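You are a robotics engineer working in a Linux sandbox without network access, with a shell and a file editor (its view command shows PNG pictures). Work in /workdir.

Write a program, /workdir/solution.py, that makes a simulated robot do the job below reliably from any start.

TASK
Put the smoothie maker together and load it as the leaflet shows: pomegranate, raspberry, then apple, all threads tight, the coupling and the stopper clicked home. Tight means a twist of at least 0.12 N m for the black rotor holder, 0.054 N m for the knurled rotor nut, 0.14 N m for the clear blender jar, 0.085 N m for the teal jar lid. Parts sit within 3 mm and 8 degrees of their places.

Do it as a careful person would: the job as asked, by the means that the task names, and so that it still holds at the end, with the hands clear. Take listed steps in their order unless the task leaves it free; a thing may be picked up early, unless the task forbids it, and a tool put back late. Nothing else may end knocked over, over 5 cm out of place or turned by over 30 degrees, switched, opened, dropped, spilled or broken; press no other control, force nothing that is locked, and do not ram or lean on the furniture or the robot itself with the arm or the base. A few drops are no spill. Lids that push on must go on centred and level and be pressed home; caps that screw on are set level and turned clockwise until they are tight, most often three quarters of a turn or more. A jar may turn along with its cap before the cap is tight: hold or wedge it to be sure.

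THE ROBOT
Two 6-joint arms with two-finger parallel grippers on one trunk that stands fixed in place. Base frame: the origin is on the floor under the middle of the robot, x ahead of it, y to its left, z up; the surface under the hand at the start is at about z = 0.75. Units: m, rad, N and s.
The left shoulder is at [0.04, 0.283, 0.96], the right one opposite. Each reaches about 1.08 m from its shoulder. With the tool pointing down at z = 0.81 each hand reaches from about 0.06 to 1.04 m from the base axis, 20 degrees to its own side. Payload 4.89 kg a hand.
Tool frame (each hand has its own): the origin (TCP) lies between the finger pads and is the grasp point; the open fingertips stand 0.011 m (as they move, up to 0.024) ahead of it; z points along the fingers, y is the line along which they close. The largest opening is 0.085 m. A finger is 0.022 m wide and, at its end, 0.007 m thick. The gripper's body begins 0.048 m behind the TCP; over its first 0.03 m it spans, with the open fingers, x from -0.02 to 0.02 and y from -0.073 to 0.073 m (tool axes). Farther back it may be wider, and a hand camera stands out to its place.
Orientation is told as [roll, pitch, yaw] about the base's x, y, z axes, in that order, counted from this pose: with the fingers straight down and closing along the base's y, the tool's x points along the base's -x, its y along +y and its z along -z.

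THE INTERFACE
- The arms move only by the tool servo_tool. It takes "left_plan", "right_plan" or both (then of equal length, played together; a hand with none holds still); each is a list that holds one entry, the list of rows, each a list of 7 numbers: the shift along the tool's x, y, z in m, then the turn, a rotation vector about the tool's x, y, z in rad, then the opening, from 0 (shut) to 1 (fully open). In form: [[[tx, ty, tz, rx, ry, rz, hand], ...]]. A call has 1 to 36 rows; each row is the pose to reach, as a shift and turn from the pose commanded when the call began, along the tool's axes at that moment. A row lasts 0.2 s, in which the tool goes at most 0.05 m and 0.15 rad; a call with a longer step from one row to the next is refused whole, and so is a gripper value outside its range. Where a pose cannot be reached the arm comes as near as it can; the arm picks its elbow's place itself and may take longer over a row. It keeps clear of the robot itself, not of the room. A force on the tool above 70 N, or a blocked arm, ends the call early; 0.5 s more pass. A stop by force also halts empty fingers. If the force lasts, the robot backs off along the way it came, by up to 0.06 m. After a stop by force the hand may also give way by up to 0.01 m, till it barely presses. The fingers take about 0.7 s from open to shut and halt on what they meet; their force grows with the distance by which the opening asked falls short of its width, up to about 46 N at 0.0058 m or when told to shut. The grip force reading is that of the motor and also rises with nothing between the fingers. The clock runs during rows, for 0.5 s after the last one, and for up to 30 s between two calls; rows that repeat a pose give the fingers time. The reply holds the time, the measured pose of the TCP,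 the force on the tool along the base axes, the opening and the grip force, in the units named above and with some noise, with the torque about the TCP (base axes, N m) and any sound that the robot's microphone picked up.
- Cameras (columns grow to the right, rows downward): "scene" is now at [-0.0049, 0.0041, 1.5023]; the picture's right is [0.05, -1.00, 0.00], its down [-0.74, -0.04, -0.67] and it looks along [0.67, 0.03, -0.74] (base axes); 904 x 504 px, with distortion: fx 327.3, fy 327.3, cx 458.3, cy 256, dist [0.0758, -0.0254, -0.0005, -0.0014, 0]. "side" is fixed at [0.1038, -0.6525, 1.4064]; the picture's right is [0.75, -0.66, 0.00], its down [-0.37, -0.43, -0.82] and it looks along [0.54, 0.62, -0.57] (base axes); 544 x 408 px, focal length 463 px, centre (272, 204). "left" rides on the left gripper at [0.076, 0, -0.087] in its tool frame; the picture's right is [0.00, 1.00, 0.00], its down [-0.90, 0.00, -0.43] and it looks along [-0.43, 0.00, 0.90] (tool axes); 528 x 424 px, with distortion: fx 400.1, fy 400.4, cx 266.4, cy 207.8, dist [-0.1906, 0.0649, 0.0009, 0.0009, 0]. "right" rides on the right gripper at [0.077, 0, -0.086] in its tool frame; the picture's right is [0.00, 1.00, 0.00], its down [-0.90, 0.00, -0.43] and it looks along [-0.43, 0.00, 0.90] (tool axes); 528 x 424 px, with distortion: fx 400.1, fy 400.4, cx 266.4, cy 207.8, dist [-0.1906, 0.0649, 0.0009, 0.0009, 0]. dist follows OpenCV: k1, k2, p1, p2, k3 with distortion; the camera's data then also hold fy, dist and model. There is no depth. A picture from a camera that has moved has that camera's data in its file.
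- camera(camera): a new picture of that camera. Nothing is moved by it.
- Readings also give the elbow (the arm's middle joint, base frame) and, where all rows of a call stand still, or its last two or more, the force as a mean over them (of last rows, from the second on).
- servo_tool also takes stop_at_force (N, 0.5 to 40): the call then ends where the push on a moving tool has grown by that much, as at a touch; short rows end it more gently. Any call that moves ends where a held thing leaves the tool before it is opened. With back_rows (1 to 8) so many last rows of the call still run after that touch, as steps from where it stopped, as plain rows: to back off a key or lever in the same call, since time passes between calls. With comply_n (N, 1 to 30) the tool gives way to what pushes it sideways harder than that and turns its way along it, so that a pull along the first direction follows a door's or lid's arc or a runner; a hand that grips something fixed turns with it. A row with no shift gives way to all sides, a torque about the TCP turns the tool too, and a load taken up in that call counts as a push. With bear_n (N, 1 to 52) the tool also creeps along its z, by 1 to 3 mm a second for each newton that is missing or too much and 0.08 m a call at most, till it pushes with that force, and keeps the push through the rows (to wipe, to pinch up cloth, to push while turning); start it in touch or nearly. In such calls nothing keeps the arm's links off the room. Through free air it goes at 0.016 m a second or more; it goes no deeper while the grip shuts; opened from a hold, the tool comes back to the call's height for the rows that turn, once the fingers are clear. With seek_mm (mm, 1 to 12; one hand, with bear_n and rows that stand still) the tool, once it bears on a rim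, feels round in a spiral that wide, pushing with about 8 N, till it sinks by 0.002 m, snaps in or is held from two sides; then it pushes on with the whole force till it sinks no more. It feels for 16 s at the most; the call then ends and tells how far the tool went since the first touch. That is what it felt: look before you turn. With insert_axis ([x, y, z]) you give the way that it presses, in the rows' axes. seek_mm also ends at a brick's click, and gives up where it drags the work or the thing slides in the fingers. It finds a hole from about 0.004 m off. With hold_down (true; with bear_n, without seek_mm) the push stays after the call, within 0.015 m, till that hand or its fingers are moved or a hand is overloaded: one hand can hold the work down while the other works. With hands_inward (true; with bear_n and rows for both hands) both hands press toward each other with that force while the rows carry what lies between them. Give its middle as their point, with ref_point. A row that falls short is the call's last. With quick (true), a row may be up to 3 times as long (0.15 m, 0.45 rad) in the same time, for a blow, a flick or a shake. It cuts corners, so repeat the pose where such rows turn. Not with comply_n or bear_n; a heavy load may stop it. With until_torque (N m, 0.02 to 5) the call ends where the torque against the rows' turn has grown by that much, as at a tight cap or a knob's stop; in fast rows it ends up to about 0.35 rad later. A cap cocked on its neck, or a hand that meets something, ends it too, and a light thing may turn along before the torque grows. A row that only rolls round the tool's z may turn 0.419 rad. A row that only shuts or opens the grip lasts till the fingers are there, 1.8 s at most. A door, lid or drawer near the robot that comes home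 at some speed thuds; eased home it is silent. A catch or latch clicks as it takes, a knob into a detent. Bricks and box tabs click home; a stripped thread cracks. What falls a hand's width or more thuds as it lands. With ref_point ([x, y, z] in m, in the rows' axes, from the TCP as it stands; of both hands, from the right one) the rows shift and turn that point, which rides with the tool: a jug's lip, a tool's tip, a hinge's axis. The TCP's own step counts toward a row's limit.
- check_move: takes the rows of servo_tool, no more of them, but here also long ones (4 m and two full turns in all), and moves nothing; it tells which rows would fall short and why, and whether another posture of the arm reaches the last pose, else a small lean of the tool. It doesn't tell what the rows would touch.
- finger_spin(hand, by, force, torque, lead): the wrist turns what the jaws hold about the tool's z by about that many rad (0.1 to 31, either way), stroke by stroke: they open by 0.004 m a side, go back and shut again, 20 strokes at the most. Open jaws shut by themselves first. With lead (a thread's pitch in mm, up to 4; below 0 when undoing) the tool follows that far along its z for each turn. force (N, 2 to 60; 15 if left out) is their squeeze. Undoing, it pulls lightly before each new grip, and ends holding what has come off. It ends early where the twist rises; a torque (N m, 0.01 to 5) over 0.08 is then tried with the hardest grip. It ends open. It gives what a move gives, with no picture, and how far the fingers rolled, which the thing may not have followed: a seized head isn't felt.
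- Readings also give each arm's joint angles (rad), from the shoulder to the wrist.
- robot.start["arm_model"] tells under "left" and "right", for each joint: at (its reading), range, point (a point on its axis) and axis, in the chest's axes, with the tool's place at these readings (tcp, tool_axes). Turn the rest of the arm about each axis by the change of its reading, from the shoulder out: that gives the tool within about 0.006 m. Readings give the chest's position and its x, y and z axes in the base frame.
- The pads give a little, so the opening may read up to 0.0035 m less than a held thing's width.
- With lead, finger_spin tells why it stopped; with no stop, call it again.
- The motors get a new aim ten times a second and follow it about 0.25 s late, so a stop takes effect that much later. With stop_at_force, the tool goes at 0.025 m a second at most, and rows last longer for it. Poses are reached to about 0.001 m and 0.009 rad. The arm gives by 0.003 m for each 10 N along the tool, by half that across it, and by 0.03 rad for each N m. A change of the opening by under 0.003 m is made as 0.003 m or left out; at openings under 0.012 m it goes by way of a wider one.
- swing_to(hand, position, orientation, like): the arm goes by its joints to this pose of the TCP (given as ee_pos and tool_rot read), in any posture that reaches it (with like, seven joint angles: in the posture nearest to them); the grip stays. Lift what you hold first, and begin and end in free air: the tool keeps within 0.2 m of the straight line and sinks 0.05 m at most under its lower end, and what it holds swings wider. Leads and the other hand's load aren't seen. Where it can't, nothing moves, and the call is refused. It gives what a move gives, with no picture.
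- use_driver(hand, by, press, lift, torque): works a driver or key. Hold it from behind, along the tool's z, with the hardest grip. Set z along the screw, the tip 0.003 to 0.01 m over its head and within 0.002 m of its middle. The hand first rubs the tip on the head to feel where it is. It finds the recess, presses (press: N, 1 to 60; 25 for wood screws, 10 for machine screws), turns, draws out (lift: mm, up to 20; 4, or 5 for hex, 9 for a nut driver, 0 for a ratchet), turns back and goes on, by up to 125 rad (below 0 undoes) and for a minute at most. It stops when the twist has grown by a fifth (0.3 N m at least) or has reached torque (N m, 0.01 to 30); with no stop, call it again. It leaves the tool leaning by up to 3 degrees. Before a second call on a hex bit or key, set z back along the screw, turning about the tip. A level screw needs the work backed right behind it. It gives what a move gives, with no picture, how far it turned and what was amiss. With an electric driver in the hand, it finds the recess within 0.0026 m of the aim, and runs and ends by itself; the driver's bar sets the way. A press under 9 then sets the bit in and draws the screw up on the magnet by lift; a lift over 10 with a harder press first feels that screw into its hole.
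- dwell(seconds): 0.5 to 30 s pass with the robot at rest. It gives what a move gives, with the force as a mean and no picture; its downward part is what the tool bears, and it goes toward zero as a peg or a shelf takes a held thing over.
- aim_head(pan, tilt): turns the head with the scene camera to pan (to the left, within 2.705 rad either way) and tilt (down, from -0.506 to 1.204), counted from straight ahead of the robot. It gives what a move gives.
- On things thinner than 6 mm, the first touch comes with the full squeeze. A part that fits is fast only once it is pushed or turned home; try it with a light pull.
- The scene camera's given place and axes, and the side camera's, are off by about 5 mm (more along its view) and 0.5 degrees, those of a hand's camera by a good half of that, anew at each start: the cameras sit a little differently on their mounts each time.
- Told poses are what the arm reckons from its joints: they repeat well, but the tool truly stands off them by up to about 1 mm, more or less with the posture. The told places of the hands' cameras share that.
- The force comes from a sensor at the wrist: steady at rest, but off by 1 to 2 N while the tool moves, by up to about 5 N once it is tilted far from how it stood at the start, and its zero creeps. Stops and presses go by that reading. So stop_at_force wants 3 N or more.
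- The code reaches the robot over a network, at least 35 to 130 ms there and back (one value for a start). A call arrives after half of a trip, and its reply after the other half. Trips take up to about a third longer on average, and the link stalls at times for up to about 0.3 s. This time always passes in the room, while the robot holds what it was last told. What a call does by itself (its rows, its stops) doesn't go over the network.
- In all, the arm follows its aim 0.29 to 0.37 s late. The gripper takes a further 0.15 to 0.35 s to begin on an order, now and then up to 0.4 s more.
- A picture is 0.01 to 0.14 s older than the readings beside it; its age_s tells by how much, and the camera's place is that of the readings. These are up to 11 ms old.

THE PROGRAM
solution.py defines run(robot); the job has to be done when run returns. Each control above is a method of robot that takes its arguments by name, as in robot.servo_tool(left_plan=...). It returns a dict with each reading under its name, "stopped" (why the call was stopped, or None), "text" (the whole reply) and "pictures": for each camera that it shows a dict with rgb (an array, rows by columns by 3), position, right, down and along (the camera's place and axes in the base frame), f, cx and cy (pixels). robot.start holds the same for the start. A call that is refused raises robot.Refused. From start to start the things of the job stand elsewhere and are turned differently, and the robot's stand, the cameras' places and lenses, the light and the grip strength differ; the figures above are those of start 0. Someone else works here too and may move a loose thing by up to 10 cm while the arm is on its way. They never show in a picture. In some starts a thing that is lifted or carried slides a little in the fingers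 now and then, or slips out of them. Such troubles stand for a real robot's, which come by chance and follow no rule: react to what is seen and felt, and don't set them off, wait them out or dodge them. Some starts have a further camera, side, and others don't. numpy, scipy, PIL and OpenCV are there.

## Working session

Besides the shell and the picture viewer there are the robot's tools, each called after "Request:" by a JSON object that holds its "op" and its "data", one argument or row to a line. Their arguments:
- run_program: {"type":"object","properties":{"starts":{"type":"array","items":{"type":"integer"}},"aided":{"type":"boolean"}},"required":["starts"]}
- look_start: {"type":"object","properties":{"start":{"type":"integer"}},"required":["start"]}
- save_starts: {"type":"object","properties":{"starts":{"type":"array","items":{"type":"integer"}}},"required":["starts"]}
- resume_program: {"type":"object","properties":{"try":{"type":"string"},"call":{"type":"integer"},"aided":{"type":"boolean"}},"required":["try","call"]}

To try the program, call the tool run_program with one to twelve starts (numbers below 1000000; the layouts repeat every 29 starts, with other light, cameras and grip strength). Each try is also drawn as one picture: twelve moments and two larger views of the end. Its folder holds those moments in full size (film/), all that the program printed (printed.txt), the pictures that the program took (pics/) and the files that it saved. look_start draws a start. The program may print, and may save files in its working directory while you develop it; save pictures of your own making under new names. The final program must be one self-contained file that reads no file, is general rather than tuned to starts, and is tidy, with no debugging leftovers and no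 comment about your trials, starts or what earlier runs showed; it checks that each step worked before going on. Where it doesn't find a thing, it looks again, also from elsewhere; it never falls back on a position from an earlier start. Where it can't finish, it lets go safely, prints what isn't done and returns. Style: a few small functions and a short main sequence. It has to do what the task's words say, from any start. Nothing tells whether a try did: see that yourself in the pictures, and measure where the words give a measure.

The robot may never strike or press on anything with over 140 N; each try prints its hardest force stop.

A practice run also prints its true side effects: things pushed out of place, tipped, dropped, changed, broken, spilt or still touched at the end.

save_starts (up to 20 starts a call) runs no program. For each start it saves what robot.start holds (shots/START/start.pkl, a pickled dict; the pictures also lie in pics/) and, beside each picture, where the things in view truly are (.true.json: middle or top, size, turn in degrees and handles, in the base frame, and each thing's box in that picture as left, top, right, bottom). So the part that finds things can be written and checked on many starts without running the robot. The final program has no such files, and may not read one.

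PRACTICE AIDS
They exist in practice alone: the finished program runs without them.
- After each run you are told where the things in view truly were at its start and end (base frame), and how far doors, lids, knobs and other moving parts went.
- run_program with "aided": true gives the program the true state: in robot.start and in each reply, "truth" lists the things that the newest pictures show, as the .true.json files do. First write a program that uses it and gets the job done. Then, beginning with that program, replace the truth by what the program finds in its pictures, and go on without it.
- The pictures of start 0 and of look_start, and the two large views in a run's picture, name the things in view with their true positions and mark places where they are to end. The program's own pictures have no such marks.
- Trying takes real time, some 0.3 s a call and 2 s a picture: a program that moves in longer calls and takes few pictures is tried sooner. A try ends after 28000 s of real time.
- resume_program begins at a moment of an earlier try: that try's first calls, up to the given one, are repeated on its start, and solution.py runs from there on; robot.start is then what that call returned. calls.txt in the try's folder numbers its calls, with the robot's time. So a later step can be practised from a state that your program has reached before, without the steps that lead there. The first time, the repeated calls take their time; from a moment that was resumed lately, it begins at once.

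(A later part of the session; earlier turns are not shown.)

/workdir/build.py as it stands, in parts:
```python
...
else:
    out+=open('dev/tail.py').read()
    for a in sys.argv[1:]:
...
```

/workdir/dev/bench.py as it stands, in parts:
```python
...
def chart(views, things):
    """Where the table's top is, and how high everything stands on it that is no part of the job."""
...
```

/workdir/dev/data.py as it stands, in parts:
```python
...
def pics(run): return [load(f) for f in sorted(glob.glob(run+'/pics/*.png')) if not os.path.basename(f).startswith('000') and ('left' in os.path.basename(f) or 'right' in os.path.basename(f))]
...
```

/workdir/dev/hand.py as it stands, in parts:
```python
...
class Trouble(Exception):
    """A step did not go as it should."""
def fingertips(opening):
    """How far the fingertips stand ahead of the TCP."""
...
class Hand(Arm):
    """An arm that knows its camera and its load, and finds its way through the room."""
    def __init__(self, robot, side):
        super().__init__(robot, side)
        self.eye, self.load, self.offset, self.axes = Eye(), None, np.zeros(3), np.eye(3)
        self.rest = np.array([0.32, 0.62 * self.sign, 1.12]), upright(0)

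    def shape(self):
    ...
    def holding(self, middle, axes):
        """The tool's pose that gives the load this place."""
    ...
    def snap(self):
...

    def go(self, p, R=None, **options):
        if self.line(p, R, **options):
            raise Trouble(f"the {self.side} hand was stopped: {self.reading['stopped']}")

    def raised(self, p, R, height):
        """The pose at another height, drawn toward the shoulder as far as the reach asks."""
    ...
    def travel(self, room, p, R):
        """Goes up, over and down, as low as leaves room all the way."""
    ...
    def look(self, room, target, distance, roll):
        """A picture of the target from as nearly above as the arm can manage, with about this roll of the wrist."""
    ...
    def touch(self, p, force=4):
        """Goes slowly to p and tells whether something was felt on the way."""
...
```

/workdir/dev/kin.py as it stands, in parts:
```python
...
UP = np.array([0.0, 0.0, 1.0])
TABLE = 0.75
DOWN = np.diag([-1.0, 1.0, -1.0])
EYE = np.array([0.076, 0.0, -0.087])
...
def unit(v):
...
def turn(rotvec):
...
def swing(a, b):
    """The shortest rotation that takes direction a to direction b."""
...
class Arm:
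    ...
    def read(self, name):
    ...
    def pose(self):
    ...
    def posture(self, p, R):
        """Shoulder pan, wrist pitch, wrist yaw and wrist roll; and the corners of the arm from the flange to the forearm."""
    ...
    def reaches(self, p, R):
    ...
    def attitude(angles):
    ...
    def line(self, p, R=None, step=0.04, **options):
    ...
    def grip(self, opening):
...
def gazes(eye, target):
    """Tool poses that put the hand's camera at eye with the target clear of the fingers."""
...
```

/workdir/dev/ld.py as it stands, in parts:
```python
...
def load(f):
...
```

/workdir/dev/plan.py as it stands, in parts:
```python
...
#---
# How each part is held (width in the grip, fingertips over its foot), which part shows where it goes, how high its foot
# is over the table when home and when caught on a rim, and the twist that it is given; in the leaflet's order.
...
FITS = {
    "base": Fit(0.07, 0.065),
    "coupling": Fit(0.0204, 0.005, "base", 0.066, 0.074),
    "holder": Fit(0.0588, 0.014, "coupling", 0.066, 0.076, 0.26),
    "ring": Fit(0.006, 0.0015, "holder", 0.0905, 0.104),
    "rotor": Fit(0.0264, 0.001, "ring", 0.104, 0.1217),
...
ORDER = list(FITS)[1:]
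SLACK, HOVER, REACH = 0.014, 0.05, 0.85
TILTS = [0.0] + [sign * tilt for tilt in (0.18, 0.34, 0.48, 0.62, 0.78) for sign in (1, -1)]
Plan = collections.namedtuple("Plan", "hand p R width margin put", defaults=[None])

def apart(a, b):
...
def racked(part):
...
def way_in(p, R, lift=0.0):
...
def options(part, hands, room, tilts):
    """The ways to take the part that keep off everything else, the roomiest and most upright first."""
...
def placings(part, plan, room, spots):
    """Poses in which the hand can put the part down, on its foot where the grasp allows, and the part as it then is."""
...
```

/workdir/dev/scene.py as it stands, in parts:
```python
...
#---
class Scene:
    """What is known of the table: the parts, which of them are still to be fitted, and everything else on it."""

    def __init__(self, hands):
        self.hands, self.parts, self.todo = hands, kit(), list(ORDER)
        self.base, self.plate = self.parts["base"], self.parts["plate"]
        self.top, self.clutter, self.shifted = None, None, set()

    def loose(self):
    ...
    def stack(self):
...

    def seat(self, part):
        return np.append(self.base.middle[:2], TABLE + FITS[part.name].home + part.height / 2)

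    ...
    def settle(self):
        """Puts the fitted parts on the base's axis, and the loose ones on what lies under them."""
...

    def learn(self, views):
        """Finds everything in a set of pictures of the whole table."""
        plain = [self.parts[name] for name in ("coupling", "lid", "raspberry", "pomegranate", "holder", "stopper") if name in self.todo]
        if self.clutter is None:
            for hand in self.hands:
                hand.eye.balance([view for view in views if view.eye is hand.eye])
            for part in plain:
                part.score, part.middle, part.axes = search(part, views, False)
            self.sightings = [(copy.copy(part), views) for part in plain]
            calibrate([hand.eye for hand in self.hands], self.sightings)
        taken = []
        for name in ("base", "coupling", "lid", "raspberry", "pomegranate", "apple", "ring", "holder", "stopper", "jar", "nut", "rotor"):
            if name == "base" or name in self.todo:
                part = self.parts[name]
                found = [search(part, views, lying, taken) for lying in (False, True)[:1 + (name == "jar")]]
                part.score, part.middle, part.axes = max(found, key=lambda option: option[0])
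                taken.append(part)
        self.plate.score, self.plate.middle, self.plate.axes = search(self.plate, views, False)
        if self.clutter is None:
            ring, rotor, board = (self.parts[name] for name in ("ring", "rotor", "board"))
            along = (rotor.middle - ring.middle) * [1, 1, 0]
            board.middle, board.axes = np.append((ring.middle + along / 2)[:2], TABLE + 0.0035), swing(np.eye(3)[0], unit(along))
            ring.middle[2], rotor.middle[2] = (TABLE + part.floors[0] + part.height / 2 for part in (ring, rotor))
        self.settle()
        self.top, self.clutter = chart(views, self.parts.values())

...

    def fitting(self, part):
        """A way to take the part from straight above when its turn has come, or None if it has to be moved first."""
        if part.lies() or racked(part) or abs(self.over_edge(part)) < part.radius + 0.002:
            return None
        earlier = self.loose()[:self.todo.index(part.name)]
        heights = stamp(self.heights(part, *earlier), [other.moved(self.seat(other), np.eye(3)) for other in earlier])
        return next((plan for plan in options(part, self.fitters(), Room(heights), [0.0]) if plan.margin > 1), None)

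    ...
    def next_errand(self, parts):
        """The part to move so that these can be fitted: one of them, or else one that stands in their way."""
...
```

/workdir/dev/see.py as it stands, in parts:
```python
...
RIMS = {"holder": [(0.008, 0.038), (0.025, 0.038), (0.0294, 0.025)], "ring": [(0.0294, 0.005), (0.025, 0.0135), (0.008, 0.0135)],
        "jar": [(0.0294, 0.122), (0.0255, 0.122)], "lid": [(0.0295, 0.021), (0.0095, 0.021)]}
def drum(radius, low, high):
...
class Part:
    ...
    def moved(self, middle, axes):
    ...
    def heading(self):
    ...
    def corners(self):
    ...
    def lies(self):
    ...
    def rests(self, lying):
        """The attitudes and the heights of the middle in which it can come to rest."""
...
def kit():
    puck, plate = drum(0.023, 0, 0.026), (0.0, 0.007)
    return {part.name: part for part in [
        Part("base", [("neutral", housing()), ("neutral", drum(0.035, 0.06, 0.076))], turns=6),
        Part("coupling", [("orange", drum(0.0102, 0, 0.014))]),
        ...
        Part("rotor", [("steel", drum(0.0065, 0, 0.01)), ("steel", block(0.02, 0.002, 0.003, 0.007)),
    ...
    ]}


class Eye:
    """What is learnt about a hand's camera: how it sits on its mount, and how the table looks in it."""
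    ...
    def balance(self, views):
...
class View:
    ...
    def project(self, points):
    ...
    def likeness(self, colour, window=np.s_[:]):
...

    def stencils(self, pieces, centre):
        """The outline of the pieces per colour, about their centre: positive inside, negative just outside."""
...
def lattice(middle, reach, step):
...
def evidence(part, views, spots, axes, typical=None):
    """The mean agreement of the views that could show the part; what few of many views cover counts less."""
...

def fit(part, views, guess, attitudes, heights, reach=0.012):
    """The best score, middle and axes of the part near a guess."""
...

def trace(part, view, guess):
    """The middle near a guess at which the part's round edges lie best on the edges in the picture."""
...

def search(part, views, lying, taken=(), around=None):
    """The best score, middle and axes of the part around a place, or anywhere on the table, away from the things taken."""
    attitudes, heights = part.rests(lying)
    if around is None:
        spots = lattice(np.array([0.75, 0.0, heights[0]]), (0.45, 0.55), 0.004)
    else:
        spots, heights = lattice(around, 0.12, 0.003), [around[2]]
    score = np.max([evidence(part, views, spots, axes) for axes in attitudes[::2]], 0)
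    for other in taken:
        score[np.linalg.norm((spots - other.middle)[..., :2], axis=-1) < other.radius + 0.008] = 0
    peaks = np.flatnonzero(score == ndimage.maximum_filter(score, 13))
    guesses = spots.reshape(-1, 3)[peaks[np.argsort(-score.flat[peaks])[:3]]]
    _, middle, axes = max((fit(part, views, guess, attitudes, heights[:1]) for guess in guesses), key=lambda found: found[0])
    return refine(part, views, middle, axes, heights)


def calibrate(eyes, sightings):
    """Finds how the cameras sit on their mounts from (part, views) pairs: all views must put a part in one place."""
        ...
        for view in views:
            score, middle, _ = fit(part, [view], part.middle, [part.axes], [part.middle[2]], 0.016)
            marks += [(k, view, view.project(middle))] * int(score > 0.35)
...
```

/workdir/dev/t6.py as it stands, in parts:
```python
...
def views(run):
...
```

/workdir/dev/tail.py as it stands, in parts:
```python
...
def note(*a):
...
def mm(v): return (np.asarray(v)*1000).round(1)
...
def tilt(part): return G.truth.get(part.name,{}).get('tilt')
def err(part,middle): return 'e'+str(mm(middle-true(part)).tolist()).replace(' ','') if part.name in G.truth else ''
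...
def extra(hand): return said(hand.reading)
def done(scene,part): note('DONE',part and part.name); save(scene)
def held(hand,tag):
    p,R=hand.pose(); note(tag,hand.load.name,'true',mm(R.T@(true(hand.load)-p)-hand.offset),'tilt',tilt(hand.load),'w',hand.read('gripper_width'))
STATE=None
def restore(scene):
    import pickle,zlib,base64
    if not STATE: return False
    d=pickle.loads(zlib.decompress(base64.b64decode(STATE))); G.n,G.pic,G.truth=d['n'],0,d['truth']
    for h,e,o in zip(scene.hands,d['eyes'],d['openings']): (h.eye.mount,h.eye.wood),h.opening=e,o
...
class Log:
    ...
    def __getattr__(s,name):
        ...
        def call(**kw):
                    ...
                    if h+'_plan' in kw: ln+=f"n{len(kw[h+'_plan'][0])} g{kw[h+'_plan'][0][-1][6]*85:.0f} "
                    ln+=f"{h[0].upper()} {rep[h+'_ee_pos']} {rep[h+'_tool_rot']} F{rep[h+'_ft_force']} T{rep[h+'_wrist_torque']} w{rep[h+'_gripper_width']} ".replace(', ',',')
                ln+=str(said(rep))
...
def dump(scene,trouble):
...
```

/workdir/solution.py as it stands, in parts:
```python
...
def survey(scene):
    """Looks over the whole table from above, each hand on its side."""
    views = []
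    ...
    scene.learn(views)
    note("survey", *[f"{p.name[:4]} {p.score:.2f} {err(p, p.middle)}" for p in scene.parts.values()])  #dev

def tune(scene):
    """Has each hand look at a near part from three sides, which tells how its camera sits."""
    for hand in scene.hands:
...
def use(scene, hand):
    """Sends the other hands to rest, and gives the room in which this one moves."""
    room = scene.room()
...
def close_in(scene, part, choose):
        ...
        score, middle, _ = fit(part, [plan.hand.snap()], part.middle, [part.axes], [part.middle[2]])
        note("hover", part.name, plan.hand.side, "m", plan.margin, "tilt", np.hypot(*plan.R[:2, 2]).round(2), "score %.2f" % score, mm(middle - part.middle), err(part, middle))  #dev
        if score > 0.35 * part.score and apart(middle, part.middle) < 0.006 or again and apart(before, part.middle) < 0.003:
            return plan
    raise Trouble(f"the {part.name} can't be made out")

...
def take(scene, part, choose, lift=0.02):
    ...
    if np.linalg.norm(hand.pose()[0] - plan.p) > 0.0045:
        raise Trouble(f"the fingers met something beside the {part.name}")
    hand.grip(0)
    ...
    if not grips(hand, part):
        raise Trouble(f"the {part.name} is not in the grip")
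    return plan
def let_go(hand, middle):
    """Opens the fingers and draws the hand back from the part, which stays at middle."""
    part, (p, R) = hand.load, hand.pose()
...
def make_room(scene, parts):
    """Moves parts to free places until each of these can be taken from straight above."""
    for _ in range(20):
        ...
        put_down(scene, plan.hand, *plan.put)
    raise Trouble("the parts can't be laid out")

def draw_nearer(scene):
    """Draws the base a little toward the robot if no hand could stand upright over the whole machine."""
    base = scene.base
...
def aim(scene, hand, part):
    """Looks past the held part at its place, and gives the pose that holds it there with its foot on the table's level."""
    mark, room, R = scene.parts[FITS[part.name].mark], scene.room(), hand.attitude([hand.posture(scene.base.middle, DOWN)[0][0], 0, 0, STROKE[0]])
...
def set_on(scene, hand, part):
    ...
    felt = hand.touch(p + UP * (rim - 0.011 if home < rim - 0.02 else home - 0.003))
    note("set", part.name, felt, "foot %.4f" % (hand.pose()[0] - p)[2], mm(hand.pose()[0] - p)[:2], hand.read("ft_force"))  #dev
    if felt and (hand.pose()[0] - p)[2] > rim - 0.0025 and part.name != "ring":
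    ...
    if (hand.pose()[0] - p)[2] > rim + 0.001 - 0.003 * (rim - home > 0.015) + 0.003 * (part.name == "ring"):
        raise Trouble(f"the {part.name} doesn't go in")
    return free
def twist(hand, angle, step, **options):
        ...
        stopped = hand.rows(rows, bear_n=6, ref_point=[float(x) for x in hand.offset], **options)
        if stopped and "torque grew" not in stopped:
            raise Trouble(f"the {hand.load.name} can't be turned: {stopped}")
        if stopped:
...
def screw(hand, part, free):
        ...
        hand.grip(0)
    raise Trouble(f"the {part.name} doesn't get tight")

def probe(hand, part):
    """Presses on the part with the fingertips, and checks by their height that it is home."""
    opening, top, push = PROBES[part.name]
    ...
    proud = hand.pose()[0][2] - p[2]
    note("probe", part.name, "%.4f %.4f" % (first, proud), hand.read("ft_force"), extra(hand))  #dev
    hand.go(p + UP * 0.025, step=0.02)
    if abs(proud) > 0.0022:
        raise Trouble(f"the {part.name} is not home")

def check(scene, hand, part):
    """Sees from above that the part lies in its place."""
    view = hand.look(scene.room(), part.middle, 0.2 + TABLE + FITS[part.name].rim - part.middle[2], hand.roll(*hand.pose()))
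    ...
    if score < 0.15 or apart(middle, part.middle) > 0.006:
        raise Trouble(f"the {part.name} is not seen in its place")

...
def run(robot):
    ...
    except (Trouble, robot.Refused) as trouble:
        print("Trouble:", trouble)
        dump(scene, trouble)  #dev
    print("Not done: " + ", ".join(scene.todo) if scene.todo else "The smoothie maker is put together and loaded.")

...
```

View /workdir/v/a.png

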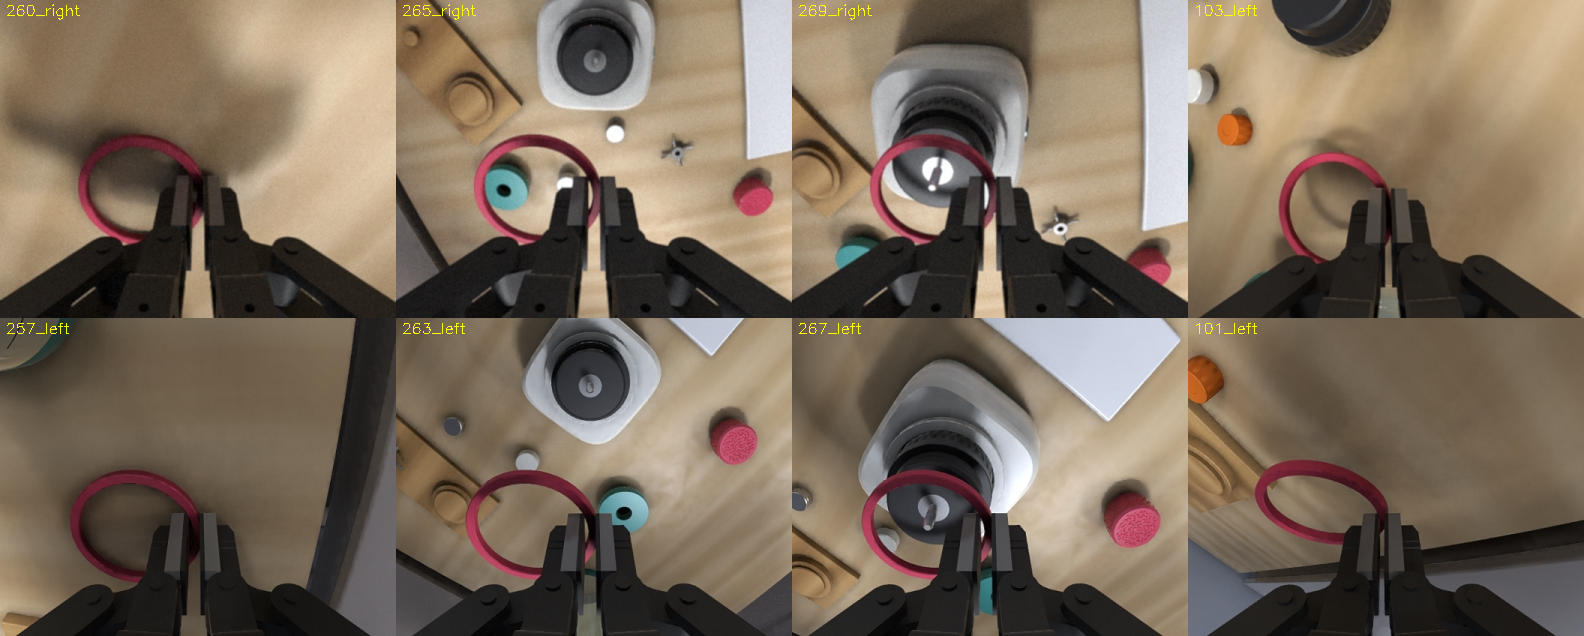

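```bash
cd /workdir/dev; cat > t9.py <<'E'
from t6 import *
from plan import FITS,fingertips
K=kit()
def field(v):
    gx,gy=(cv2.Sobel(v.tones,-1,*k)/8 for k in ((1,0),(0,1)))
    return np.dstack([(gx*gx-gy*gy).sum(-1),(2*gx*gy).sum(-1)])/((gx*gx+gy*gy).sum(-1,keepdims=True)+0.03**2)
def drift(a,b,name):
    part=K[name]; ax=a.axes; x=unit((-0.9*ax[1]-0.43*ax[2])*[1,1,0]); R=np.c_[x,np.cross(-UP,x),-UP]
    tcp=a.position-R@(EYE if a.lens['side']=='left' else np.array([.077,0,-.086])); w,tips=FITS[name][:2]
    best=None
    for sy in ((-1,1) if name=='ring' else (0,)):
        pts=part.corners()*[1,1,-1]+[0,.0264*sy,fingertips(w)+tips-part.height/2]
        pts=pts[np.abs(np.abs(pts[:,1])-w/2-.004)>.008]
        m=np.zeros(a.tones.shape[:2],np.float32)
        for px in a.project(pts@R.T+tcp): cv2.circle(m,tuple(np.int32(px).tolist()),7,1,-1)
        t=(field(a)*m[...,None])[30:-30,30:-30]
        if name=='ring':
            k=(a.likeness('pink')*m).sum()
            if best and k<best[0]: continue
        else: k=0
        best=(k,t,m)
    _,t,m=best
    s=cv2.matchTemplate(field(b),t,cv2.TM_CCORR)/(t*t).sum(); y,x=np.indices(s.shape)-30; r=np.hypot(x,y)
    return f'{name} shift {x.flat[s.argmax()]},{y.flat[s.argmax()]} near {s[r<=4].max():.2f} far {s[r>6].max():.2f}'
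if __name__=='__main__':
  for run in sys.argv[1:]:
    V=views(run); ref=None
    for l in open(f'/workdir/runs/{run}/notes.txt'):
        m=re.match(r'\[\d+ t\d+ p(\d+)\] (ref|held|set) (\w+) (.*)',l)
        if m and m[2]=='ref': ref=int(m[1])
        if m and m[2]=='held': tr=m[4]
        if m and m[2]=='set': print(run,m[1],drift(V[ref],V[int(m[1])],m[3]),tr)
E
python3 t9.py 044_start0 044_start3 044_start7 044_start10; python3 - <<'E'
import sys; sys.path.insert(0,'/workdir/dev')
from t9 import *
print(drift(views('044_start3')[49],views('043_start3')[39],'ring'))
E
```

```text
044_start0 41 coupling shift 0,0 near 0.58 far 0.34 true [0.1,0.1,-0.4] tilt 1 w 0.0173
044_start0 46 holder shift 0,0 near 0.42 far 0.17 true [0.1,0.7,0.0] tilt 0 w 0.0583
044_start0 51 ring shift 0,0 near 0.71 far 0.49 true [0.4,0.8,-0.9] tilt 1 w 0.006
044_start3 41 coupling shift 0,1 near 0.58 far 0.34 true [0.4,-0.5,-0.1] tilt 1 w 0.0169
044_start3 46 holder shift 0,0 near 0.62 far 0.27 true [0.5,-0.3,-0.7] tilt 0 w 0.0587
044_start3 51 ring shift 0,-1 near 0.74 far 0.58 true [0.4,0.1,-0.2] tilt 3 w 0.0061
044_start7 47 coupling shift 0,0 near 0.45 far 0.23 true [-1.0,0.4,-0.1] tilt 1 w 0.0173
044_start7 52 holder shift 0,0 near 0.70 far 0.28 true [0.3,-0.0,-0.1] tilt 0 w 0.0587
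044_start7 57 ring shift 0,0 near 0.74 far 0.56 true [-0.0,0.2,0.4] tilt 0 w 0.006
044_start7 62 rotor shift 0,0 near 0.55 far 0.22 true [-0.1,0.0,0.3] tilt 0 w 0.0265
044_start7 68 nut shift 0,0 near 0.45 far 0.26 true [-1.7,0.1,-0.4] tilt 1 w 0.0208
044_start10 43 coupling shift 0,0 near 0.53 far 0.27 true [-0.5,0.3,-0.0] tilt 0 w 0.0165
044_start10 48 holder shift 0,0 near 0.53 far 0.22 true [2.5,0.4,0.2] tilt 1 w 0.0587
044_start10 53 ring shift 0,0 near 0.75 far 0.51 true [-0.8,-0.0,-0.0] tilt 1 w 0.0059
044_start10 58 rotor shift 0,0 near 0.57 far 0.21 true [-1.0,0.1,0.2] tilt 0 w 0.0261
044_start10 64 nut shift 0,0 near 0.58 far 0.34 true [-1.1,0.6,-0.7] tilt 0 w 0.0208
ring shift -2,-17 near 0.33 far 0.53
```

```bash
cd /workdir; python3 - <<'E'
def sub(f,a,b,n=1):
    s=open(f).read(); assert s.count(a)>=1,(f,a); open(f,'w').write(s.replace(a,b) if n==0 else s.replace(a,b,n))
# see
sub('dev/see.py','''    def stencils(self''','''    def grain(self):
        """The run of the edges at each pixel, whichever of their sides is the brighter."""
        x, y = (cv2.Sobel(self.tones, -1, *order) for order in ((1, 0), (0, 1)))
        return np.dstack([(x * x - y * y).sum(-1), (2 * x * y).sum(-1)]) / ((x * x + y * y).sum(-1, keepdims=True) + 0.06)

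    def drift(self, later, pixels):
        """By how many pixels the edges round these pixels have shifted in a later picture."""
        mask = np.zeros(self.tones.shape[:2], np.float32)
        for pixel in np.int32(pixels).tolist():
            cv2.circle(mask, pixel, 7, 1, -1)
        score = cv2.matchTemplate(later.grain(), (self.grain() * mask[..., None])[40:-40, 40:-40], cv2.TM_CCORR)
        return np.linalg.norm(np.subtract(np.unravel_index(score.argmax(), score.shape), 40))

    def stencils(self''')
s=open('dev/see.py').read(); a=s.index('def search('); b=s.index('def calibrate(')
s=s[:a]+'''def search(part, views, lying, taken=(), around=None):
    """The best score, middle and axes of the part around a place, or anywhere on the table, away from the things taken."""
    attitudes, heights = part.rests(lying)
    found = []
    for z in heights if around is None else around[2:]:
        spots = lattice(np.array([0.75, 0.0, z]), (0.45, 0.55), 0.004) if around is None else lattice(around, 0.12, 0.003)
        score = np.max([evidence(part, views, spots, axes) for axes in attitudes[::2]], 0)
        for other in taken:
            score[np.linalg.norm((spots - other.middle)[..., :2], axis=-1) < other.radius + 0.008] = 0
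        peaks = np.flatnonzero(score == ndimage.maximum_filter(score, 13))
        found += [fit(part, views, guess, attitudes, [z]) for guess in spots.reshape(-1, 3)[peaks[np.argsort(-score.flat[peaks])[:3]]]]
    return refine(part, views, *best(found)[1:])


'''+s[b:]
a=s.index('def fit('); b=s.index('def trace(')
s=s[:a]+'''def best(found):
    return max(found, key=lambda option: option[0])


def fit(part, views, guess, attitudes, reach=0.012):
    """The best score, middle and axes of the part near a guess."""
    spots = lattice(guess, reach, reach / 40)
    scores = [evidence(part, views, spots, axes, guess) for axes in attitudes]
    return best((score.max(), spots.reshape(-1, 3)[score.argmax()], axes) for score, axes in zip(scores, attitudes))


def refine(part, views, guess, axes):
    """As fit, and with the turn about the vertical found to a degree or two where that matters."""
    score, guess, axes = fit(part, views, guess, [axes])
    for step in (0.09, 0.03) if part.turns > 1 or axes[2, 2] < 0.7 else ():
        score, guess, axes = fit(part, views, guess, [turn(UP * k * step) @ axes for k in (-1, 0, 1)], 0.008)
    return score, guess, axes


'''+s[b:]
s=s.replace("fit(part, views, guess, attitudes, [z])","fit(part, views, guess, attitudes)").replace("[part.axes], [part.middle[2]], 0.016)","[part.axes], 0.016)")
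s=s.replace("puck, plate = drum(0.023, 0, 0.026), (0.0, 0.007)","puck, plate = drum(0.023, 0, 0.026), (0.0, 0.007)")
open('dev/see.py','w').write(s)

# hand
sub('dev/hand.py','''    def go(self''','''    def take_up(self, part, p):
        """Notes how the part lies in the fingers, which have shut on it at p, and how it looks there."""
        p, R = np.append(p[:2], self.pose()[0][2]), self.pose()[1]
        self.load, self.offset, self.axes = part, R.T @ (part.middle - p), R.T @ part.axes
        view, points = self.snap(), part.corners() @ self.axes.T + self.offset
        clear = np.abs(np.abs(points[:, 1]) - self.read("gripper_width") / 2 - 0.004) > 0.007
        self.sight, part.middle = (view, view.project(points[clear] @ R.T + p)), None

    def slid(self):
        view, pixels = self.sight
        drift = view.drift(self.snap(), pixels)
        held(self, "held %.1f" % drift)  #dev
        return drift > 5

    def go(self''')
sub('dev/hand.py','''        self.eye, self.load, self.offset, self.axes = Eye(), None, np.zeros(3), np.eye(3)''','''        self.eye, self.load, self.offset, self.axes, self.sight = Eye(), None, np.zeros(3), np.eye(3), None''')

# plan
s=open('dev/plan.py').read(); a=s.index('# How each part'); b=s.index('ORDER =')
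s=s[:a]+'''# For each part, in the leaflet's order: its width in the grip and the height of the fingertips over its foot; the height of
# its foot over the table when it is caught on a rim, when it has been set on in line, and when it is home; its twist.
Fit = collections.namedtuple("Fit", "width tips rim rest home twist", defaults=[None] * 4)
FITS = {
    "base": Fit(0.07, 0.065),
    "coupling": Fit(0.0204, 0.005, 0.074, 0.071, 0.066),
    "holder": Fit(0.0588, 0.014, 0.076, 0.069, 0.066, 0.18),
    "ring": Fit(0.006, 0.0015, 0.104, 0.103, 0.0905),
    "rotor": Fit(0.0264, 0.001, 0.1217, 0.104, 0.104),
    "nut": Fit(0.0209, 0.003, 0.1217, 0.119, 0.115, 0.079),
    "jar": Fit(0.0588, 0.097, 0.104, 0.101, 0.0955, 0.21),
    "pomegranate": Fit(0.046, 0.014, 0.2175, 0.2035, 0.127),
    "raspberry": Fit(0.046, 0.014, 0.2175, 0.2035, 0.153),
    "apple": Fit(0.046, 0.014, 0.2175, 0.2035, 0.179),
    "lid": Fit(0.059, 0.0095, 0.2175, 0.2145, 0.211, 0.125),
    "stopper": Fit(0.025, 0.009, 0.232, 0.227, 0.225),
}
'''+s[b:]
open('dev/plan.py','w').write(s)

# scene
s=open('dev/scene.py').read(); a=s.index('    def learn('); b=s.index('    def fitting(')
s=s[:a]+'''    def acquaint(self, views):
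        """Learns from the first pictures of the table how the cameras see it."""
        for hand in self.hands:
            hand.eye.balance([view for view in views if view.eye is hand.eye])
        for name in ("coupling", "lid", "raspberry", "pomegranate", "holder", "stopper"):
            self.sightings.append((self.parts[name].moved(*search(self.parts[name], views, False)[1:]), views))
        calibrate([hand.eye for hand in self.hands], self.sightings)

    def learn(self, views):
        """Finds everything in a set of pictures of the whole table: first where it was last seen, then anywhere."""
        if self.base.score:
            self.place(self.mark(), *search(self.mark(), views, False, around=self.mark().middle)[1:])
            self.base.axes = fit(self.base, views, self.base.middle, self.base.rests(False)[0], 0.002)[2]
        taken, sought = [self.base] * bool(self.base.score), []
        for part in (self.parts[name] for name in PLAINEST if name in self.todo or not self.base.score):
            found = (0,) if part.middle is None else refine(part, views, part.middle, part.axes)
            note("again", part.name, "%.2f %.2f" % (part.score, found[0])) if part.score else None  #dev
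            (taken if found[0] > 0.65 * part.score else sought).append(part)
        for part in sought:
            may_lie = part.name == "jar" or part.score > 0
            score, part.middle, part.axes = best(search(part, views, lying, taken) for lying in {False, may_lie})
            note("sought", part.name, "%.2f" % score, part.lies(), part.middle, err(part, part.middle), tilt(part)) if part.score else None  #dev
            if score < max(0.4 * part.score, 0.15):
                part.middle = None
                raise Trouble(f"the {part.name} is not to be seen")
            part.score = part.score or score
            taken.append(part)
        self.plate.score, self.plate.middle, self.plate.axes = search(self.plate, views, False)
        ring, rotor, board = (self.parts[name] for name in ("ring", "rotor", "board"))
        if board.middle is None:
            along = (rotor.middle - ring.middle) * [1, 1, 0]
            board.middle, board.axes = np.append((ring.middle + along / 2)[:2], TABLE + 0.0035), swing(np.eye(3)[0], unit(along))
            ring.middle[2], rotor.middle[2] = (TABLE + part.floors[0] + part.height / 2 for part in (ring, rotor))
        self.settle()
        self.top, self.clutter = chart(views, self.parts.values())

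    def place(self, part, middle, axes):
        part.middle, part.axes = middle, axes
        if part in self.stack():
            self.base.middle = np.append(middle[:2], self.base.middle[2])
        self.settle()

    def locate(self, part, view):
        """Finds the part again in a picture of the place where it was."""
        found = refine(part, [view], part.middle, part.axes)
        others = [other for other in [self.base, *self.loose()] if other.middle is not None and apart(other.middle, part.middle) > 0.005]
        farther = search(part, [view], part.lies(), others, part.middle)
        score, middle, axes = farther if farther[0] > found[0] + 0.1 else found
        note("locate", part.name, "was %.2f" % part.score, "near %.2f" % found[0], "far %.2f" % farther[0], err(part, middle), "moved", mm(middle - part.middle))  #dev
        if score < 0.45 * part.score:
            raise Trouble(f"the {part.name} is not where it was")
        self.place(part, trace(part, view, middle) if part in self.stack() and part.name in RIMS else middle, axes)

'''+s[b:]
s=s.replace('''class Scene:''','''PLAINEST = ("base", "coupling", "lid", "raspberry", "pomegranate", "apple", "ring", "holder", "stopper", "jar", "nut", "rotor")


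class Scene:''')
s=s.replace("self.top, self.clutter, self.shifted = None, None, set()","self.top, self.clutter, self.shifted, self.sightings = None, None, set(), []")
s=s.replace('''    def seat(self''','''    def mark(self):
        """The topmost part of the machine by which its axis can be seen."""
        return [part for part in self.stack() if part.name in ("base", "coupling", *RIMS)][-1]

    def seat(self''')
open('dev/scene.py','w').write(s)
E
cat > dev/job.py <<'E'
from scene import *
#---
STROKE = (2.6, -2.3)
# The opening of the fingers, the height over the table at which their tips must come to rest, and the push.
PROBES = {"coupling": (0.0, 0.08, 45), "holder": (0.02, 0.104, 5), "ring": (0.054, 0.0955, 10), "nut": (0.0, 0.127, 5),
          "jar": (0.05, 0.2175, 5), "lid": (0.03, 0.232, 5), "stopper": (0.0, 0.243, 35)}
STILL = [np.zeros(6)] * 4


def survey(scene):
    """Looks over the whole table from above, each hand on its side."""
    views = []
    for hand in scene.hands:
        hand.grip(0.085)
        for x, y in [(0.46, 0.31), *((x, 0.1) for x in (0.46, 0.62, 0.78, 0.92)), *((x, 0.31) for x in (0.92, 0.78, 0.62))]:
            roll, target = hand.roll(*hand.pose()), np.array([x + 0.06 * (x > 0.9), y * hand.sign, TABLE])
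            poses = [pose for pose in gazes(np.array([x, y * hand.sign, 1.2]), target) if hand.reaches(*pose)]
            hand.go(*min(poses, key=lambda pose: abs(pose[1][0, 1]) + 0.1 * abs(hand.roll(*pose) - roll)))
            views.append(hand.snap())
        hand.go(*hand.rest)
    if not scene.sightings:
        scene.acquaint(views)
    scene.learn(views)
    note("survey", *[f"{p.name[:4]} {p.score:.2f} {err(p, p.middle)}" for p in scene.parts.values()])  #dev


def tune(scene):
    """Has each hand look at a near part from three sides, which tells how its camera sits."""
    for hand in scene.hands:
        part = min((scene.parts[name] for name in ("coupling", "lid", "stopper", "holder")),
                   key=lambda part: abs(apart(part.middle, hand.shoulder) - 0.6))
        room = use(scene, hand)
        scene.sightings.append((copy.copy(part), [hand.look(room, part.middle, 0.2, roll) for roll in (2.1, 0.0, -2.1)]))
    calibrate([hand.eye for hand in scene.hands], scene.sightings)
    scene.tuned = True
    note("mounts", *[(hand.eye.mount * 1000).round(1) for hand in scene.hands])  #dev


def use(scene, hand):
    """Sends the other hands to rest, and gives the room in which this one moves."""
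    room = scene.room()
    for other in scene.hands:
        if other is not hand and apart(other.pose()[0], other.rest[0]) > 0.02:
            other.travel(room, *other.rest)
    return room


def close_in(scene, part, choose):
    """Brings a hand over the part, and again if it has been moved meanwhile. Gives the plan to take it, if there still is one."""
    plan = choose(part)
    for again in range(4):
        before = part.middle
        scene.locate(part, plan.hand.look(use(scene, plan.hand), before, 0.24, plan.hand.roll(plan.p, plan.R)))
        plan = choose(part)
        if plan is None:
            return None
        room = use(scene, plan.hand)
        plan.hand.grip(plan.width + SLACK)
        plan.hand.travel(room, *way_in(plan.p, plan.R)[-1])
        score, middle, _ = fit(part, [plan.hand.snap()], part.middle, [part.axes])
        note("hover", part.name, plan.hand.side, "m", plan.margin, "tilt", np.hypot(*plan.R[:2, 2]).round(2), "score %.2f" % score, mm(middle - part.middle), err(part, middle))  #dev
        if score > 0.35 * part.score and apart(middle, part.middle) < 0.006 or again and apart(before, part.middle) < 0.003:
            return plan
    raise Trouble(f"the {part.name} can't be made out")


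def grips(hand, part):
    return max(FITS[part.name].width - 0.005, 0.002) < hand.read("gripper_width") < FITS[part.name].width + 0.003


def take(part, plan, lift=0.02):
    """Goes in from over the part, grips it and lifts it."""
    hand = plan.hand
    hand.go(*way_in(plan.p, plan.R)[-1])
    hand.touch(plan.p + plan.R[:, 2] * 0.003 * racked(part), 4 if racked(part) else 6)
    if np.linalg.norm(hand.pose()[0] - plan.p) > 0.0045:
        raise Trouble(f"the fingers met something beside the {part.name}")
    hand.grip(0)
    note("gripped", part.name, hand.read("gripper_width"), mm(hand.pose()[0] - plan.p))  #dev
    if grips(hand, part):
        hand.take_up(part, plan.p)
        hand.go(hand.pose()[0] + UP * lift, step=0.008)
    if not grips(hand, part):
        raise Trouble(f"the {part.name} is not in the grip")


def let_go(hand, middle):
    """Opens the fingers and draws the hand back from the part, which stays at middle."""
    part, (p, R) = hand.load, hand.pose()
    hand.grip(hand.read("gripper_width") + 0.011)
    hand.load, part.middle, part.axes = None, middle, R @ hand.axes
    part.axes = swing(part.axes[:, 2], unit(part.axes[:, 2] * [1, 1, 0]) if part.lies() else UP) @ part.axes
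    hand.go(p - R[:, 2] * HOVER, step=0.02)


def put_down(scene, hand, p, R):
    hand.travel(scene.room(), p + UP * 0.02, R)
    hand.slid()  #dev
    hand.touch(p - UP * 0.012)
    middle = hand.pose()[0] + R @ hand.offset
    note("put", hand.load.name, mm(hand.pose()[0] - p))  #dev
    let_go(hand, np.append(middle[:2], (p + R @ hand.offset)[2]))
    scene.settle()


def make_room(scene, parts):
    """Moves parts to free places until each of these can be taken from straight above."""
    for _ in range(20):
        part = scene.next_errand(parts)
        if part is None:
            return
        plan = close_in(scene, part, scene.errand)
        if plan:
            scene.shifted.add(part.name)
            take(part, plan)
            put_down(scene, plan.hand, *plan.put)
    raise Trouble("the parts can't be laid out")


def fetch(scene, part):
    """Gives the hand that has taken the part from straight above."""
    for _ in range(4):
        make_room(scene, [part])
        plan = close_in(scene, part, scene.fitting)
        if plan:
            take(part, plan)
            return plan.hand
    raise Trouble(f"the {part.name} can't be taken")


def draw_nearer(scene):
    """Draws the base a little toward the robot if no hand could stand upright over the whole machine."""
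    base = scene.base
    hand = min(scene.hands, key=lambda hand: apart(hand.shoulder, base.middle))
    if apart(hand.shoulder, base.middle) > REACH and scene.todo == ORDER:
        plan = close_in(scene, base, lambda part: options(part, [hand], scene.room(part), [0.0])[0])
        way = unit((hand.shoulder - base.middle) * [1, 1, 0]) * np.clip(apart(hand.shoulder, base.middle) - REACH + 0.008, 0, 0.035)
        take(base, plan, 0.005)
        hand.touch(hand.pose()[0] + way, 8)
        hand.touch(hand.pose()[0] - UP * 0.008)
        let_go(hand, np.append(hand.pose()[0][:2], TABLE + base.height / 2))
        note("drawn", mm(way), base.middle)  #dev


def aim(scene, hand, part):
    """Looks past the held part at its place, and gives the pose that holds it there with its foot on the table's level."""
    mark, R = scene.mark(), hand.attitude([hand.posture(scene.base.middle, DOWN)[0][0], 0, 0, STROKE[0]])
    hang = hand.offset[2] + part.height / 2
    height = max(mark.middle[2] + mark.height / 2 + 0.11, TABLE + FITS[part.name].rim + hang + 0.025)
    hand.travel(scene.room(), np.append(mark.middle[:2] - R[:2, 0] * (EYE[0] - max(mark.radius, 0.027)), height), R)
    scene.locate(mark, hand.snap())
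    return hand.holding(np.append(scene.base.middle[:2], TABLE + part.height / 2), R @ hand.axes)


def set_on(scene, hand, part):
    """Lowers the part into its place, feeling for the way in where it meets a rim. Gives the torque of the free hand."""
    rim, rest = FITS[part.name].rim, FITS[part.name].rest
    p, R = aim(scene, hand, part)
    hand.travel(scene.room(), p + UP * (rim + 0.02), R)
    hand.go(p + UP * (rim + 0.018), R)
    if hand.slid():
        raise Trouble(f"the {part.name} has slid in the fingers")
    hand.rows(STILL)
    free = hand.read("wrist_torque")[2]
    if not hand.touch(p + UP * (rest - 0.007)):
        raise Trouble(f"the place of the {part.name} is not felt")
    note("set", part.name, hand.side, "foot %.4f" % (hand.pose()[0] - p)[2], mm(hand.pose()[0] - p)[:2], hand.read("ft_force"), free)  #dev
    if (hand.pose()[0] - p)[2] > min(rim - 0.004, rest + 0.002) and part.name != "ring":
        hand.rows(STILL, bear_n=25 if part.name == "coupling" else 8, seek_mm=5)
        note("seek", "foot %.4f" % (hand.pose()[0] - p)[2], mm(hand.pose()[0] - p)[:2], str(hand.reading["stopped"])[:70])  #dev
    if (hand.pose()[0] - p)[2] > rest + 0.003:
        raise Trouble(f"the {part.name} doesn't go in")
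    return free


def twist(hand, angle, step, **options):
    """Turns the held part clockwise about its own axis while pressing on it."""
    rows = [[0, 0, 0, 0, 0, step * (k + 1)] for k in range(min(round(angle / step), 36))]
    stopped = hand.rows(rows, bear_n=6, ref_point=[float(x) for x in hand.offset], **options)
    if stopped and "torque grew" not in stopped:
        raise Trouble(f"the {hand.load.name} can't be turned: {stopped}")


def tighten(hand, goal, free):
    """Turns on in small steps as long as the thread resists; tells whether it has got tight."""
    twists = []
    while len(twists) < 2 or np.mean(twists[-3:]) > 0.4 * goal and hand.roll(*hand.pose()) > STROKE[1] - 0.55:
        twist(hand, 0.025, 0.025)
        twists.append(hand.read("wrist_torque")[2] - free)
        if sum(twists[-5:]) > 5 * goal or twists[-1] > 1.7 * goal:
            note("  tight", np.array(twists), hand.roll(*hand.pose()).round(2), hand.pose()[0][2], hand.read("ft_force"))  #dev
            return True
    note("  loose", np.array(twists), hand.roll(*hand.pose()).round(2), hand.pose()[0][2], hand.read("ft_force"))  #dev
    return False


def regrip(hand):
    """Lets go, turns the hand back to the start of a stroke and grips again."""
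    p, R = hand.pose()
    back = STROKE[0] - hand.roll(p, R)
    hand.grip(hand.read("gripper_width") + 0.011)
    hand.rows([[0, 0, 0, 0, 0, -back * k / 14] for k in range(1, 15)])
    hand.go(p + R @ (hand.offset * [1, 1, 0]), turn(UP * back) @ swing(R[:, 2], -UP) @ R)
    hand.offset[:2] = 0
    hand.grip(0)


def screw(hand, part, free):
    """Screws the part on, stroke by stroke, until it is tight."""
    goal, turned = FITS[part.name].twist, 0
    while turned < (55 if part.name == "nut" else 20):
        if hand.roll(*hand.pose()) < STROKE[1] + 0.3:
            regrip(hand)
        roll = hand.roll(*hand.pose())
        twist(hand, roll - STROKE[1], 0.07, until_torque=max(0.5 * goal, 0.05))
        if tighten(hand, goal, free):
            return
        turned += max(roll - hand.roll(*hand.pose()), 0.2)
    raise Trouble(f"the {part.name} doesn't get tight")


def gather(hand, part):
    """Turns the hand by a quarter and shuts it on the ring and the holder's flange, which brings the three in line."""
    p, R = hand.pose()
    hand.grip(0.074)
    hand.go(np.append(part.middle[:2], p[2]), turn(-UP * np.pi / 2) @ swing(R[:, 2], -UP) @ R)
    hand.touch(np.append(part.middle[:2], TABLE + 0.084 + fingertips(0.059)), 6)
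    hand.grip(0)
    note("gather", hand.read("gripper_width"), mm(hand.pose()[0] - part.middle), hand.read("ft_force"))  #dev
    part.middle[:2] = hand.pose()[0][:2]
    hand.grip(0.068)
    hand.go(np.append(part.middle[:2], p[2]), step=0.02)


def probe(hand, part):
    """Presses on the part with the fingertips, and checks by their height that it is home."""
    opening, top, push = PROBES[part.name]
    hand.grip(opening)
    p = np.append(part.middle[:2], TABLE + top + fingertips(opening))
    hand.go(p + UP * 0.022)
    hand.touch(p - UP * 0.004)
    first = hand.pose()[0][2] - p[2]  #dev
    hand.rows(STILL * 3, bear_n=push)
    proud = hand.pose()[0][2] - p[2]
    note("probe", part.name, "%.4f %.4f" % (first, proud), hand.read("ft_force"), extra(hand))  #dev
    hand.go(p + UP * 0.035, step=0.02)
    if abs(proud) > 0.0022:
        raise Trouble(f"the {part.name} is not home")


def check(scene, hand, part):
    """Sees from above that the part lies in its place."""
    view = hand.look(scene.room(), part.middle, 0.2 + TABLE + FITS[part.name].rim - part.middle[2], hand.roll(*hand.pose()))
    score, middle, _ = fit(part, [view], part.middle, part.rests(False)[0])
    note("check", part.name, "%.2f" % score, mm(middle - part.middle), err(part, part.middle), tilt(part))  #dev
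    if score < 0.15 or apart(middle, part.middle) > 0.006:
        raise Trouble(f"the {part.name} is not seen in its place")


def mount(scene, part):
    hand = fetch(scene, part)
    free = set_on(scene, hand, part)
    if FITS[part.name].twist:
        screw(hand, part, free)
    p, R = hand.pose()
    scene.base.middle[:2] = (p + R @ hand.offset)[:2]
    let_go(hand, scene.seat(part))
    if part.name == "ring":
        gather(hand, part)
        gather(hand, part)
    if part.name in PROBES:
        probe(hand, part)
    else:
        check(scene, hand, part)
    scene.todo.remove(part.name)
    done(scene, part)  #dev


def withdraw(scene, hand):
    """Puts down what the hand still holds, and takes the hand up and out of the way."""
    part, (p, R) = hand.load, hand.pose()
    if part and grips(hand, part):
        hand.line(p + UP * 0.03, step=0.008, stop_at_force=8)
        p, R = hand.pose()
        carried = part.moved(p + R @ hand.offset, R @ hand.axes)
        for p, R, _ in itertools.islice(placings(carried, Plan(hand, p, R, FITS[part.name].width), scene.room(), scene.spots(carried)), 1):
            put_down(scene, hand, p, R)
    else:
        hand.load = None
        hand.grip(hand.opening or hand.read("gripper_width") + 0.011)
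        hand.line(p - R[:, 2] * HOVER * (p[2] < 1.04), step=0.02)
    hand.go(*hand.raised(*hand.pose(), hand.rest[0][2]))
    hand.go(*hand.rest)


def work(scene):
    if not restore(scene):  #dev
      work0(scene)  #dev
    while scene.todo:
        mount(scene, scene.loose()[0])
    use(scene, None)


def work0(scene):
    for hand in scene.hands:
        withdraw(scene, hand)
    survey(scene)
    if not scene.tuned:
        tune(scene)
    draw_nearer(scene)
    make_room(scene, scene.loose())
    done(scene, None)  #dev


def run(robot):
    robot = Log(robot)  #dev
    scene = Scene([Hand(robot, side) for side in ("left", "right")])
    troubles = collections.Counter()
    while scene.todo and troubles[len(scene.todo)] < TRIES:
        try:
            work(scene)
        except (Trouble, robot.Refused) as trouble:
            print("Trouble:", trouble)
            troubles[len(scene.todo)] += 1
            dump(scene, trouble)  #dev
            if "not home" in str(trouble) or "its place" in str(trouble) or "tight" in str(trouble): break  #dev
    print("Not done: " + ", ".join(scene.todo) if scene.todo else "The smoothie maker is put together and loaded.")


TRIES = 2
E
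python3 - <<'E'
def sub(f,a,b,n=1):
    s=open(f).read(); assert s.count(a)>=1,(f,a); open(f,'w').write(s.replace(a,b) if n==0 else s.replace(a,b,n))
sub('dev/plan.py','"hand p R width margin put", defaults=[None])','"hand p R width margin put", defaults=[None] * 2)')
sub('dev/scene.py',"self.top, self.clutter, self.shifted, self.sightings = None, None, set(), []","self.top, self.clutter, self.shifted, self.sightings, self.tuned = None, None, set(), [], False")
sub('dev/tail.py',"    if not STATE: return False\n","    if not STATE or scene.tuned: return False\n    scene.tuned=scene.sightings=True\n")
E
python3 build.py; cat dev/t4.py | cut -c1-220
```

```text
1164 lines
import sys,time,glob; sys.path.insert(0,'/workdir/dev')
from data import *
import scene as S
from scene import *
import pickle
S.note=lambda *a:None
class Rb: start={}
def build(run,fresh=False):
    f='/tmp/sc_'+run.split('/')[-1]+'.pkl'
    if os.path.exists(f) and not fresh: return pickle.load(open(f,'rb'))
    H={s:Hand(Rb,s) for s in('left','right')}; sc=Scene(list(H.values()))
    V=[View(d,H[d['side']].eye) for d in pics(run)[:16]]; sc.learn(V); sc.sightings=None
    pickle.dump(sc,open(f,'wb')); return sc
def draw(sc,label):
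    H=sc.heights(); im=cv2.applyColorMap(np.uint8(np.sqrt(H/0.28).clip(0,1)*255),cv2.COLORMAP_JET); im[~sc.top&(H==0)]=60
    im=im[::-1,::-1][30:520,150:700].copy(); cv2.putText(im,label,(5,25),0,1,(255,255,255),2); return cv2.resize(im,None,fx=0.7,fy=0.7)
if __name__=='__main__':
    tiles=[]
    for run in sys.argv[1:]:
        st=int(run.split('start')[1]); T=truth(st); t0=time.time(); sc=build(run,True); o=f'{st%29}: '
        for n,part in sc.parts.items():
            if n in T and n!='board':
                d=(part.middle-np.array(T[n]['centre']))*1000; e=np.hypot(*d[:2])
                o+=f"{n[:4]} {'!!' if e>6 else ''}{e:.0f}{'z%.0f'%d[2] if abs(d[2])>1.5 else ''}|{part.score*100:.0f} "
        print(o,f'{time.time()-t0:.0f}s',flush=True); tiles.append(draw(sc,str(st%29)))
    while len(tiles)%4: tiles.append(tiles[0]*0)
    cv2.imwrite('v/a.png',np.vstack([np.hstack(tiles[i:i+4]) for i in range(0,len(tiles),4)]))
```

```bash
cd /workdir; sed -i 's/sc.learn(V); sc.sightings=None/sc.acquaint(V); sc.learn(V); sc.sightings=None/; s/^S.note=.*/import builtins; builtins.note=lambda *a:None; builtins.err=builtins.tilt=builtins.mm=lambda *a:""/' dev/t4.py; (python3 dev/t4.py runs/027_start{29,30,31,32,33,34} > /tmp/o1 2>&1 &) ; cat > /tmp/re.py <<'E'
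import sys; sys.path.insert(0,'/workdir/dev')
import builtins; builtins.note=lambda *a:print(*a); builtins.err=builtins.tilt=builtins.mm=lambda *a:""
from ld import *; import data,time
sc,T=load('/workdir/runs/043_start0/scene221.pkl'); P=data.pics('/workdir/runs/043_start0'); P.sort(key=lambda d:int(d['file'].split('/')[-1].split('_')[0]))
V=[View(d,sc.hands[d['side']=='right'].eye) for d in P[37:53]]
t=time.time()
try: sc.learn(V)
except Trouble as e: print(e)
print(time.time()-t,sc.base.middle,np.degrees(sc.base.heading()))
E
python3 /tmp/re.py; sleep 45; cat /tmp/o1
```

```text
0: base 1|76 coup 1|64 hold 1|50 ring 1|47 roto 1|39 nut 2|47 jar 2|51 pome 1|57 rasp 0|63 appl 1|53 lid 1|72 stop 1|67 plat 1|75  34sTraceback (most recent call last):
  File "/tmp/re.py", line 3, in <module>
    from ld import *; import data,time
  File "/workdir/dev/ld.py", line 1, in <module>
    import sys,pickle,types,importlib.util
    import re
  File "/tmp/re.py", line 3, in <module>
    from ld import *; import data,time
  File "/workdir/dev/data.py", line 1, in <module>
    import json,glob,cv2,numpy as np,pickle,os,re
    from .decoder import JSONDecoder, JSONDecodeError
    from json import scanner
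    NUMBER_RE = re.compile(
AttributeError: module 're' has no attribute 'compile' (consider renaming '/tmp/re.py' since it has the same name as the standard library module named 're' and prevents importing that standard library module)
```

```bash
cd /workdir; mv /tmp/re.py dev/t10.py; rm -rf /tmp/__pycache__; python3 dev/t10.py; cat /tmp/o1
```

```text
again lid 0.70 0.71
again raspberry 0.61 0.61
again pomegranate 0.55 0.56
again apple 0.55 0.55
again ring 0.46 0.20
again stopper 0.67 0.66
again jar 0.54 0.59
again nut 0.47 0.47
again rotor 0.38 0.32
sought ring 0.10 True [ 0.8286 -0.4081  0.7794]  
the ring is not to be seen
7.049057722091675 [ 0.79752965 -0.03128304  0.788     ] 75.0
0: base 1|76 coup 1|64 hold 1|50 ring 1|47 roto 1|39 nut 2|47 jar 2|51 pome 1|57 rasp 0|63 appl 1|53 lid 1|72 stop 1|67 plat 1|75  34s
1: base 1|74 coup 1|59 hold 1|54 ring 1|45 roto 1|38 nut 1|44 jar 1|50 pome 2|59 rasp 1|68 appl 2|59 lid 1|67 stop 1|66  35s
2: base 2|78 coup 0|64 hold 3|61 ring 1|47 roto 3|40 nut 1|47 jar 1|57 pome 1|54 rasp 1|73 appl 2|61 lid 1|71 stop 0|68  34s
3: base 1|77 coup 2|67 hold 1|49 ring 1|49 roto 1|45 nut 2|60 jar 1|54 pome 1|65 rasp 1|64 appl 0|57 lid 1|71 stop 1|69  35s
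```

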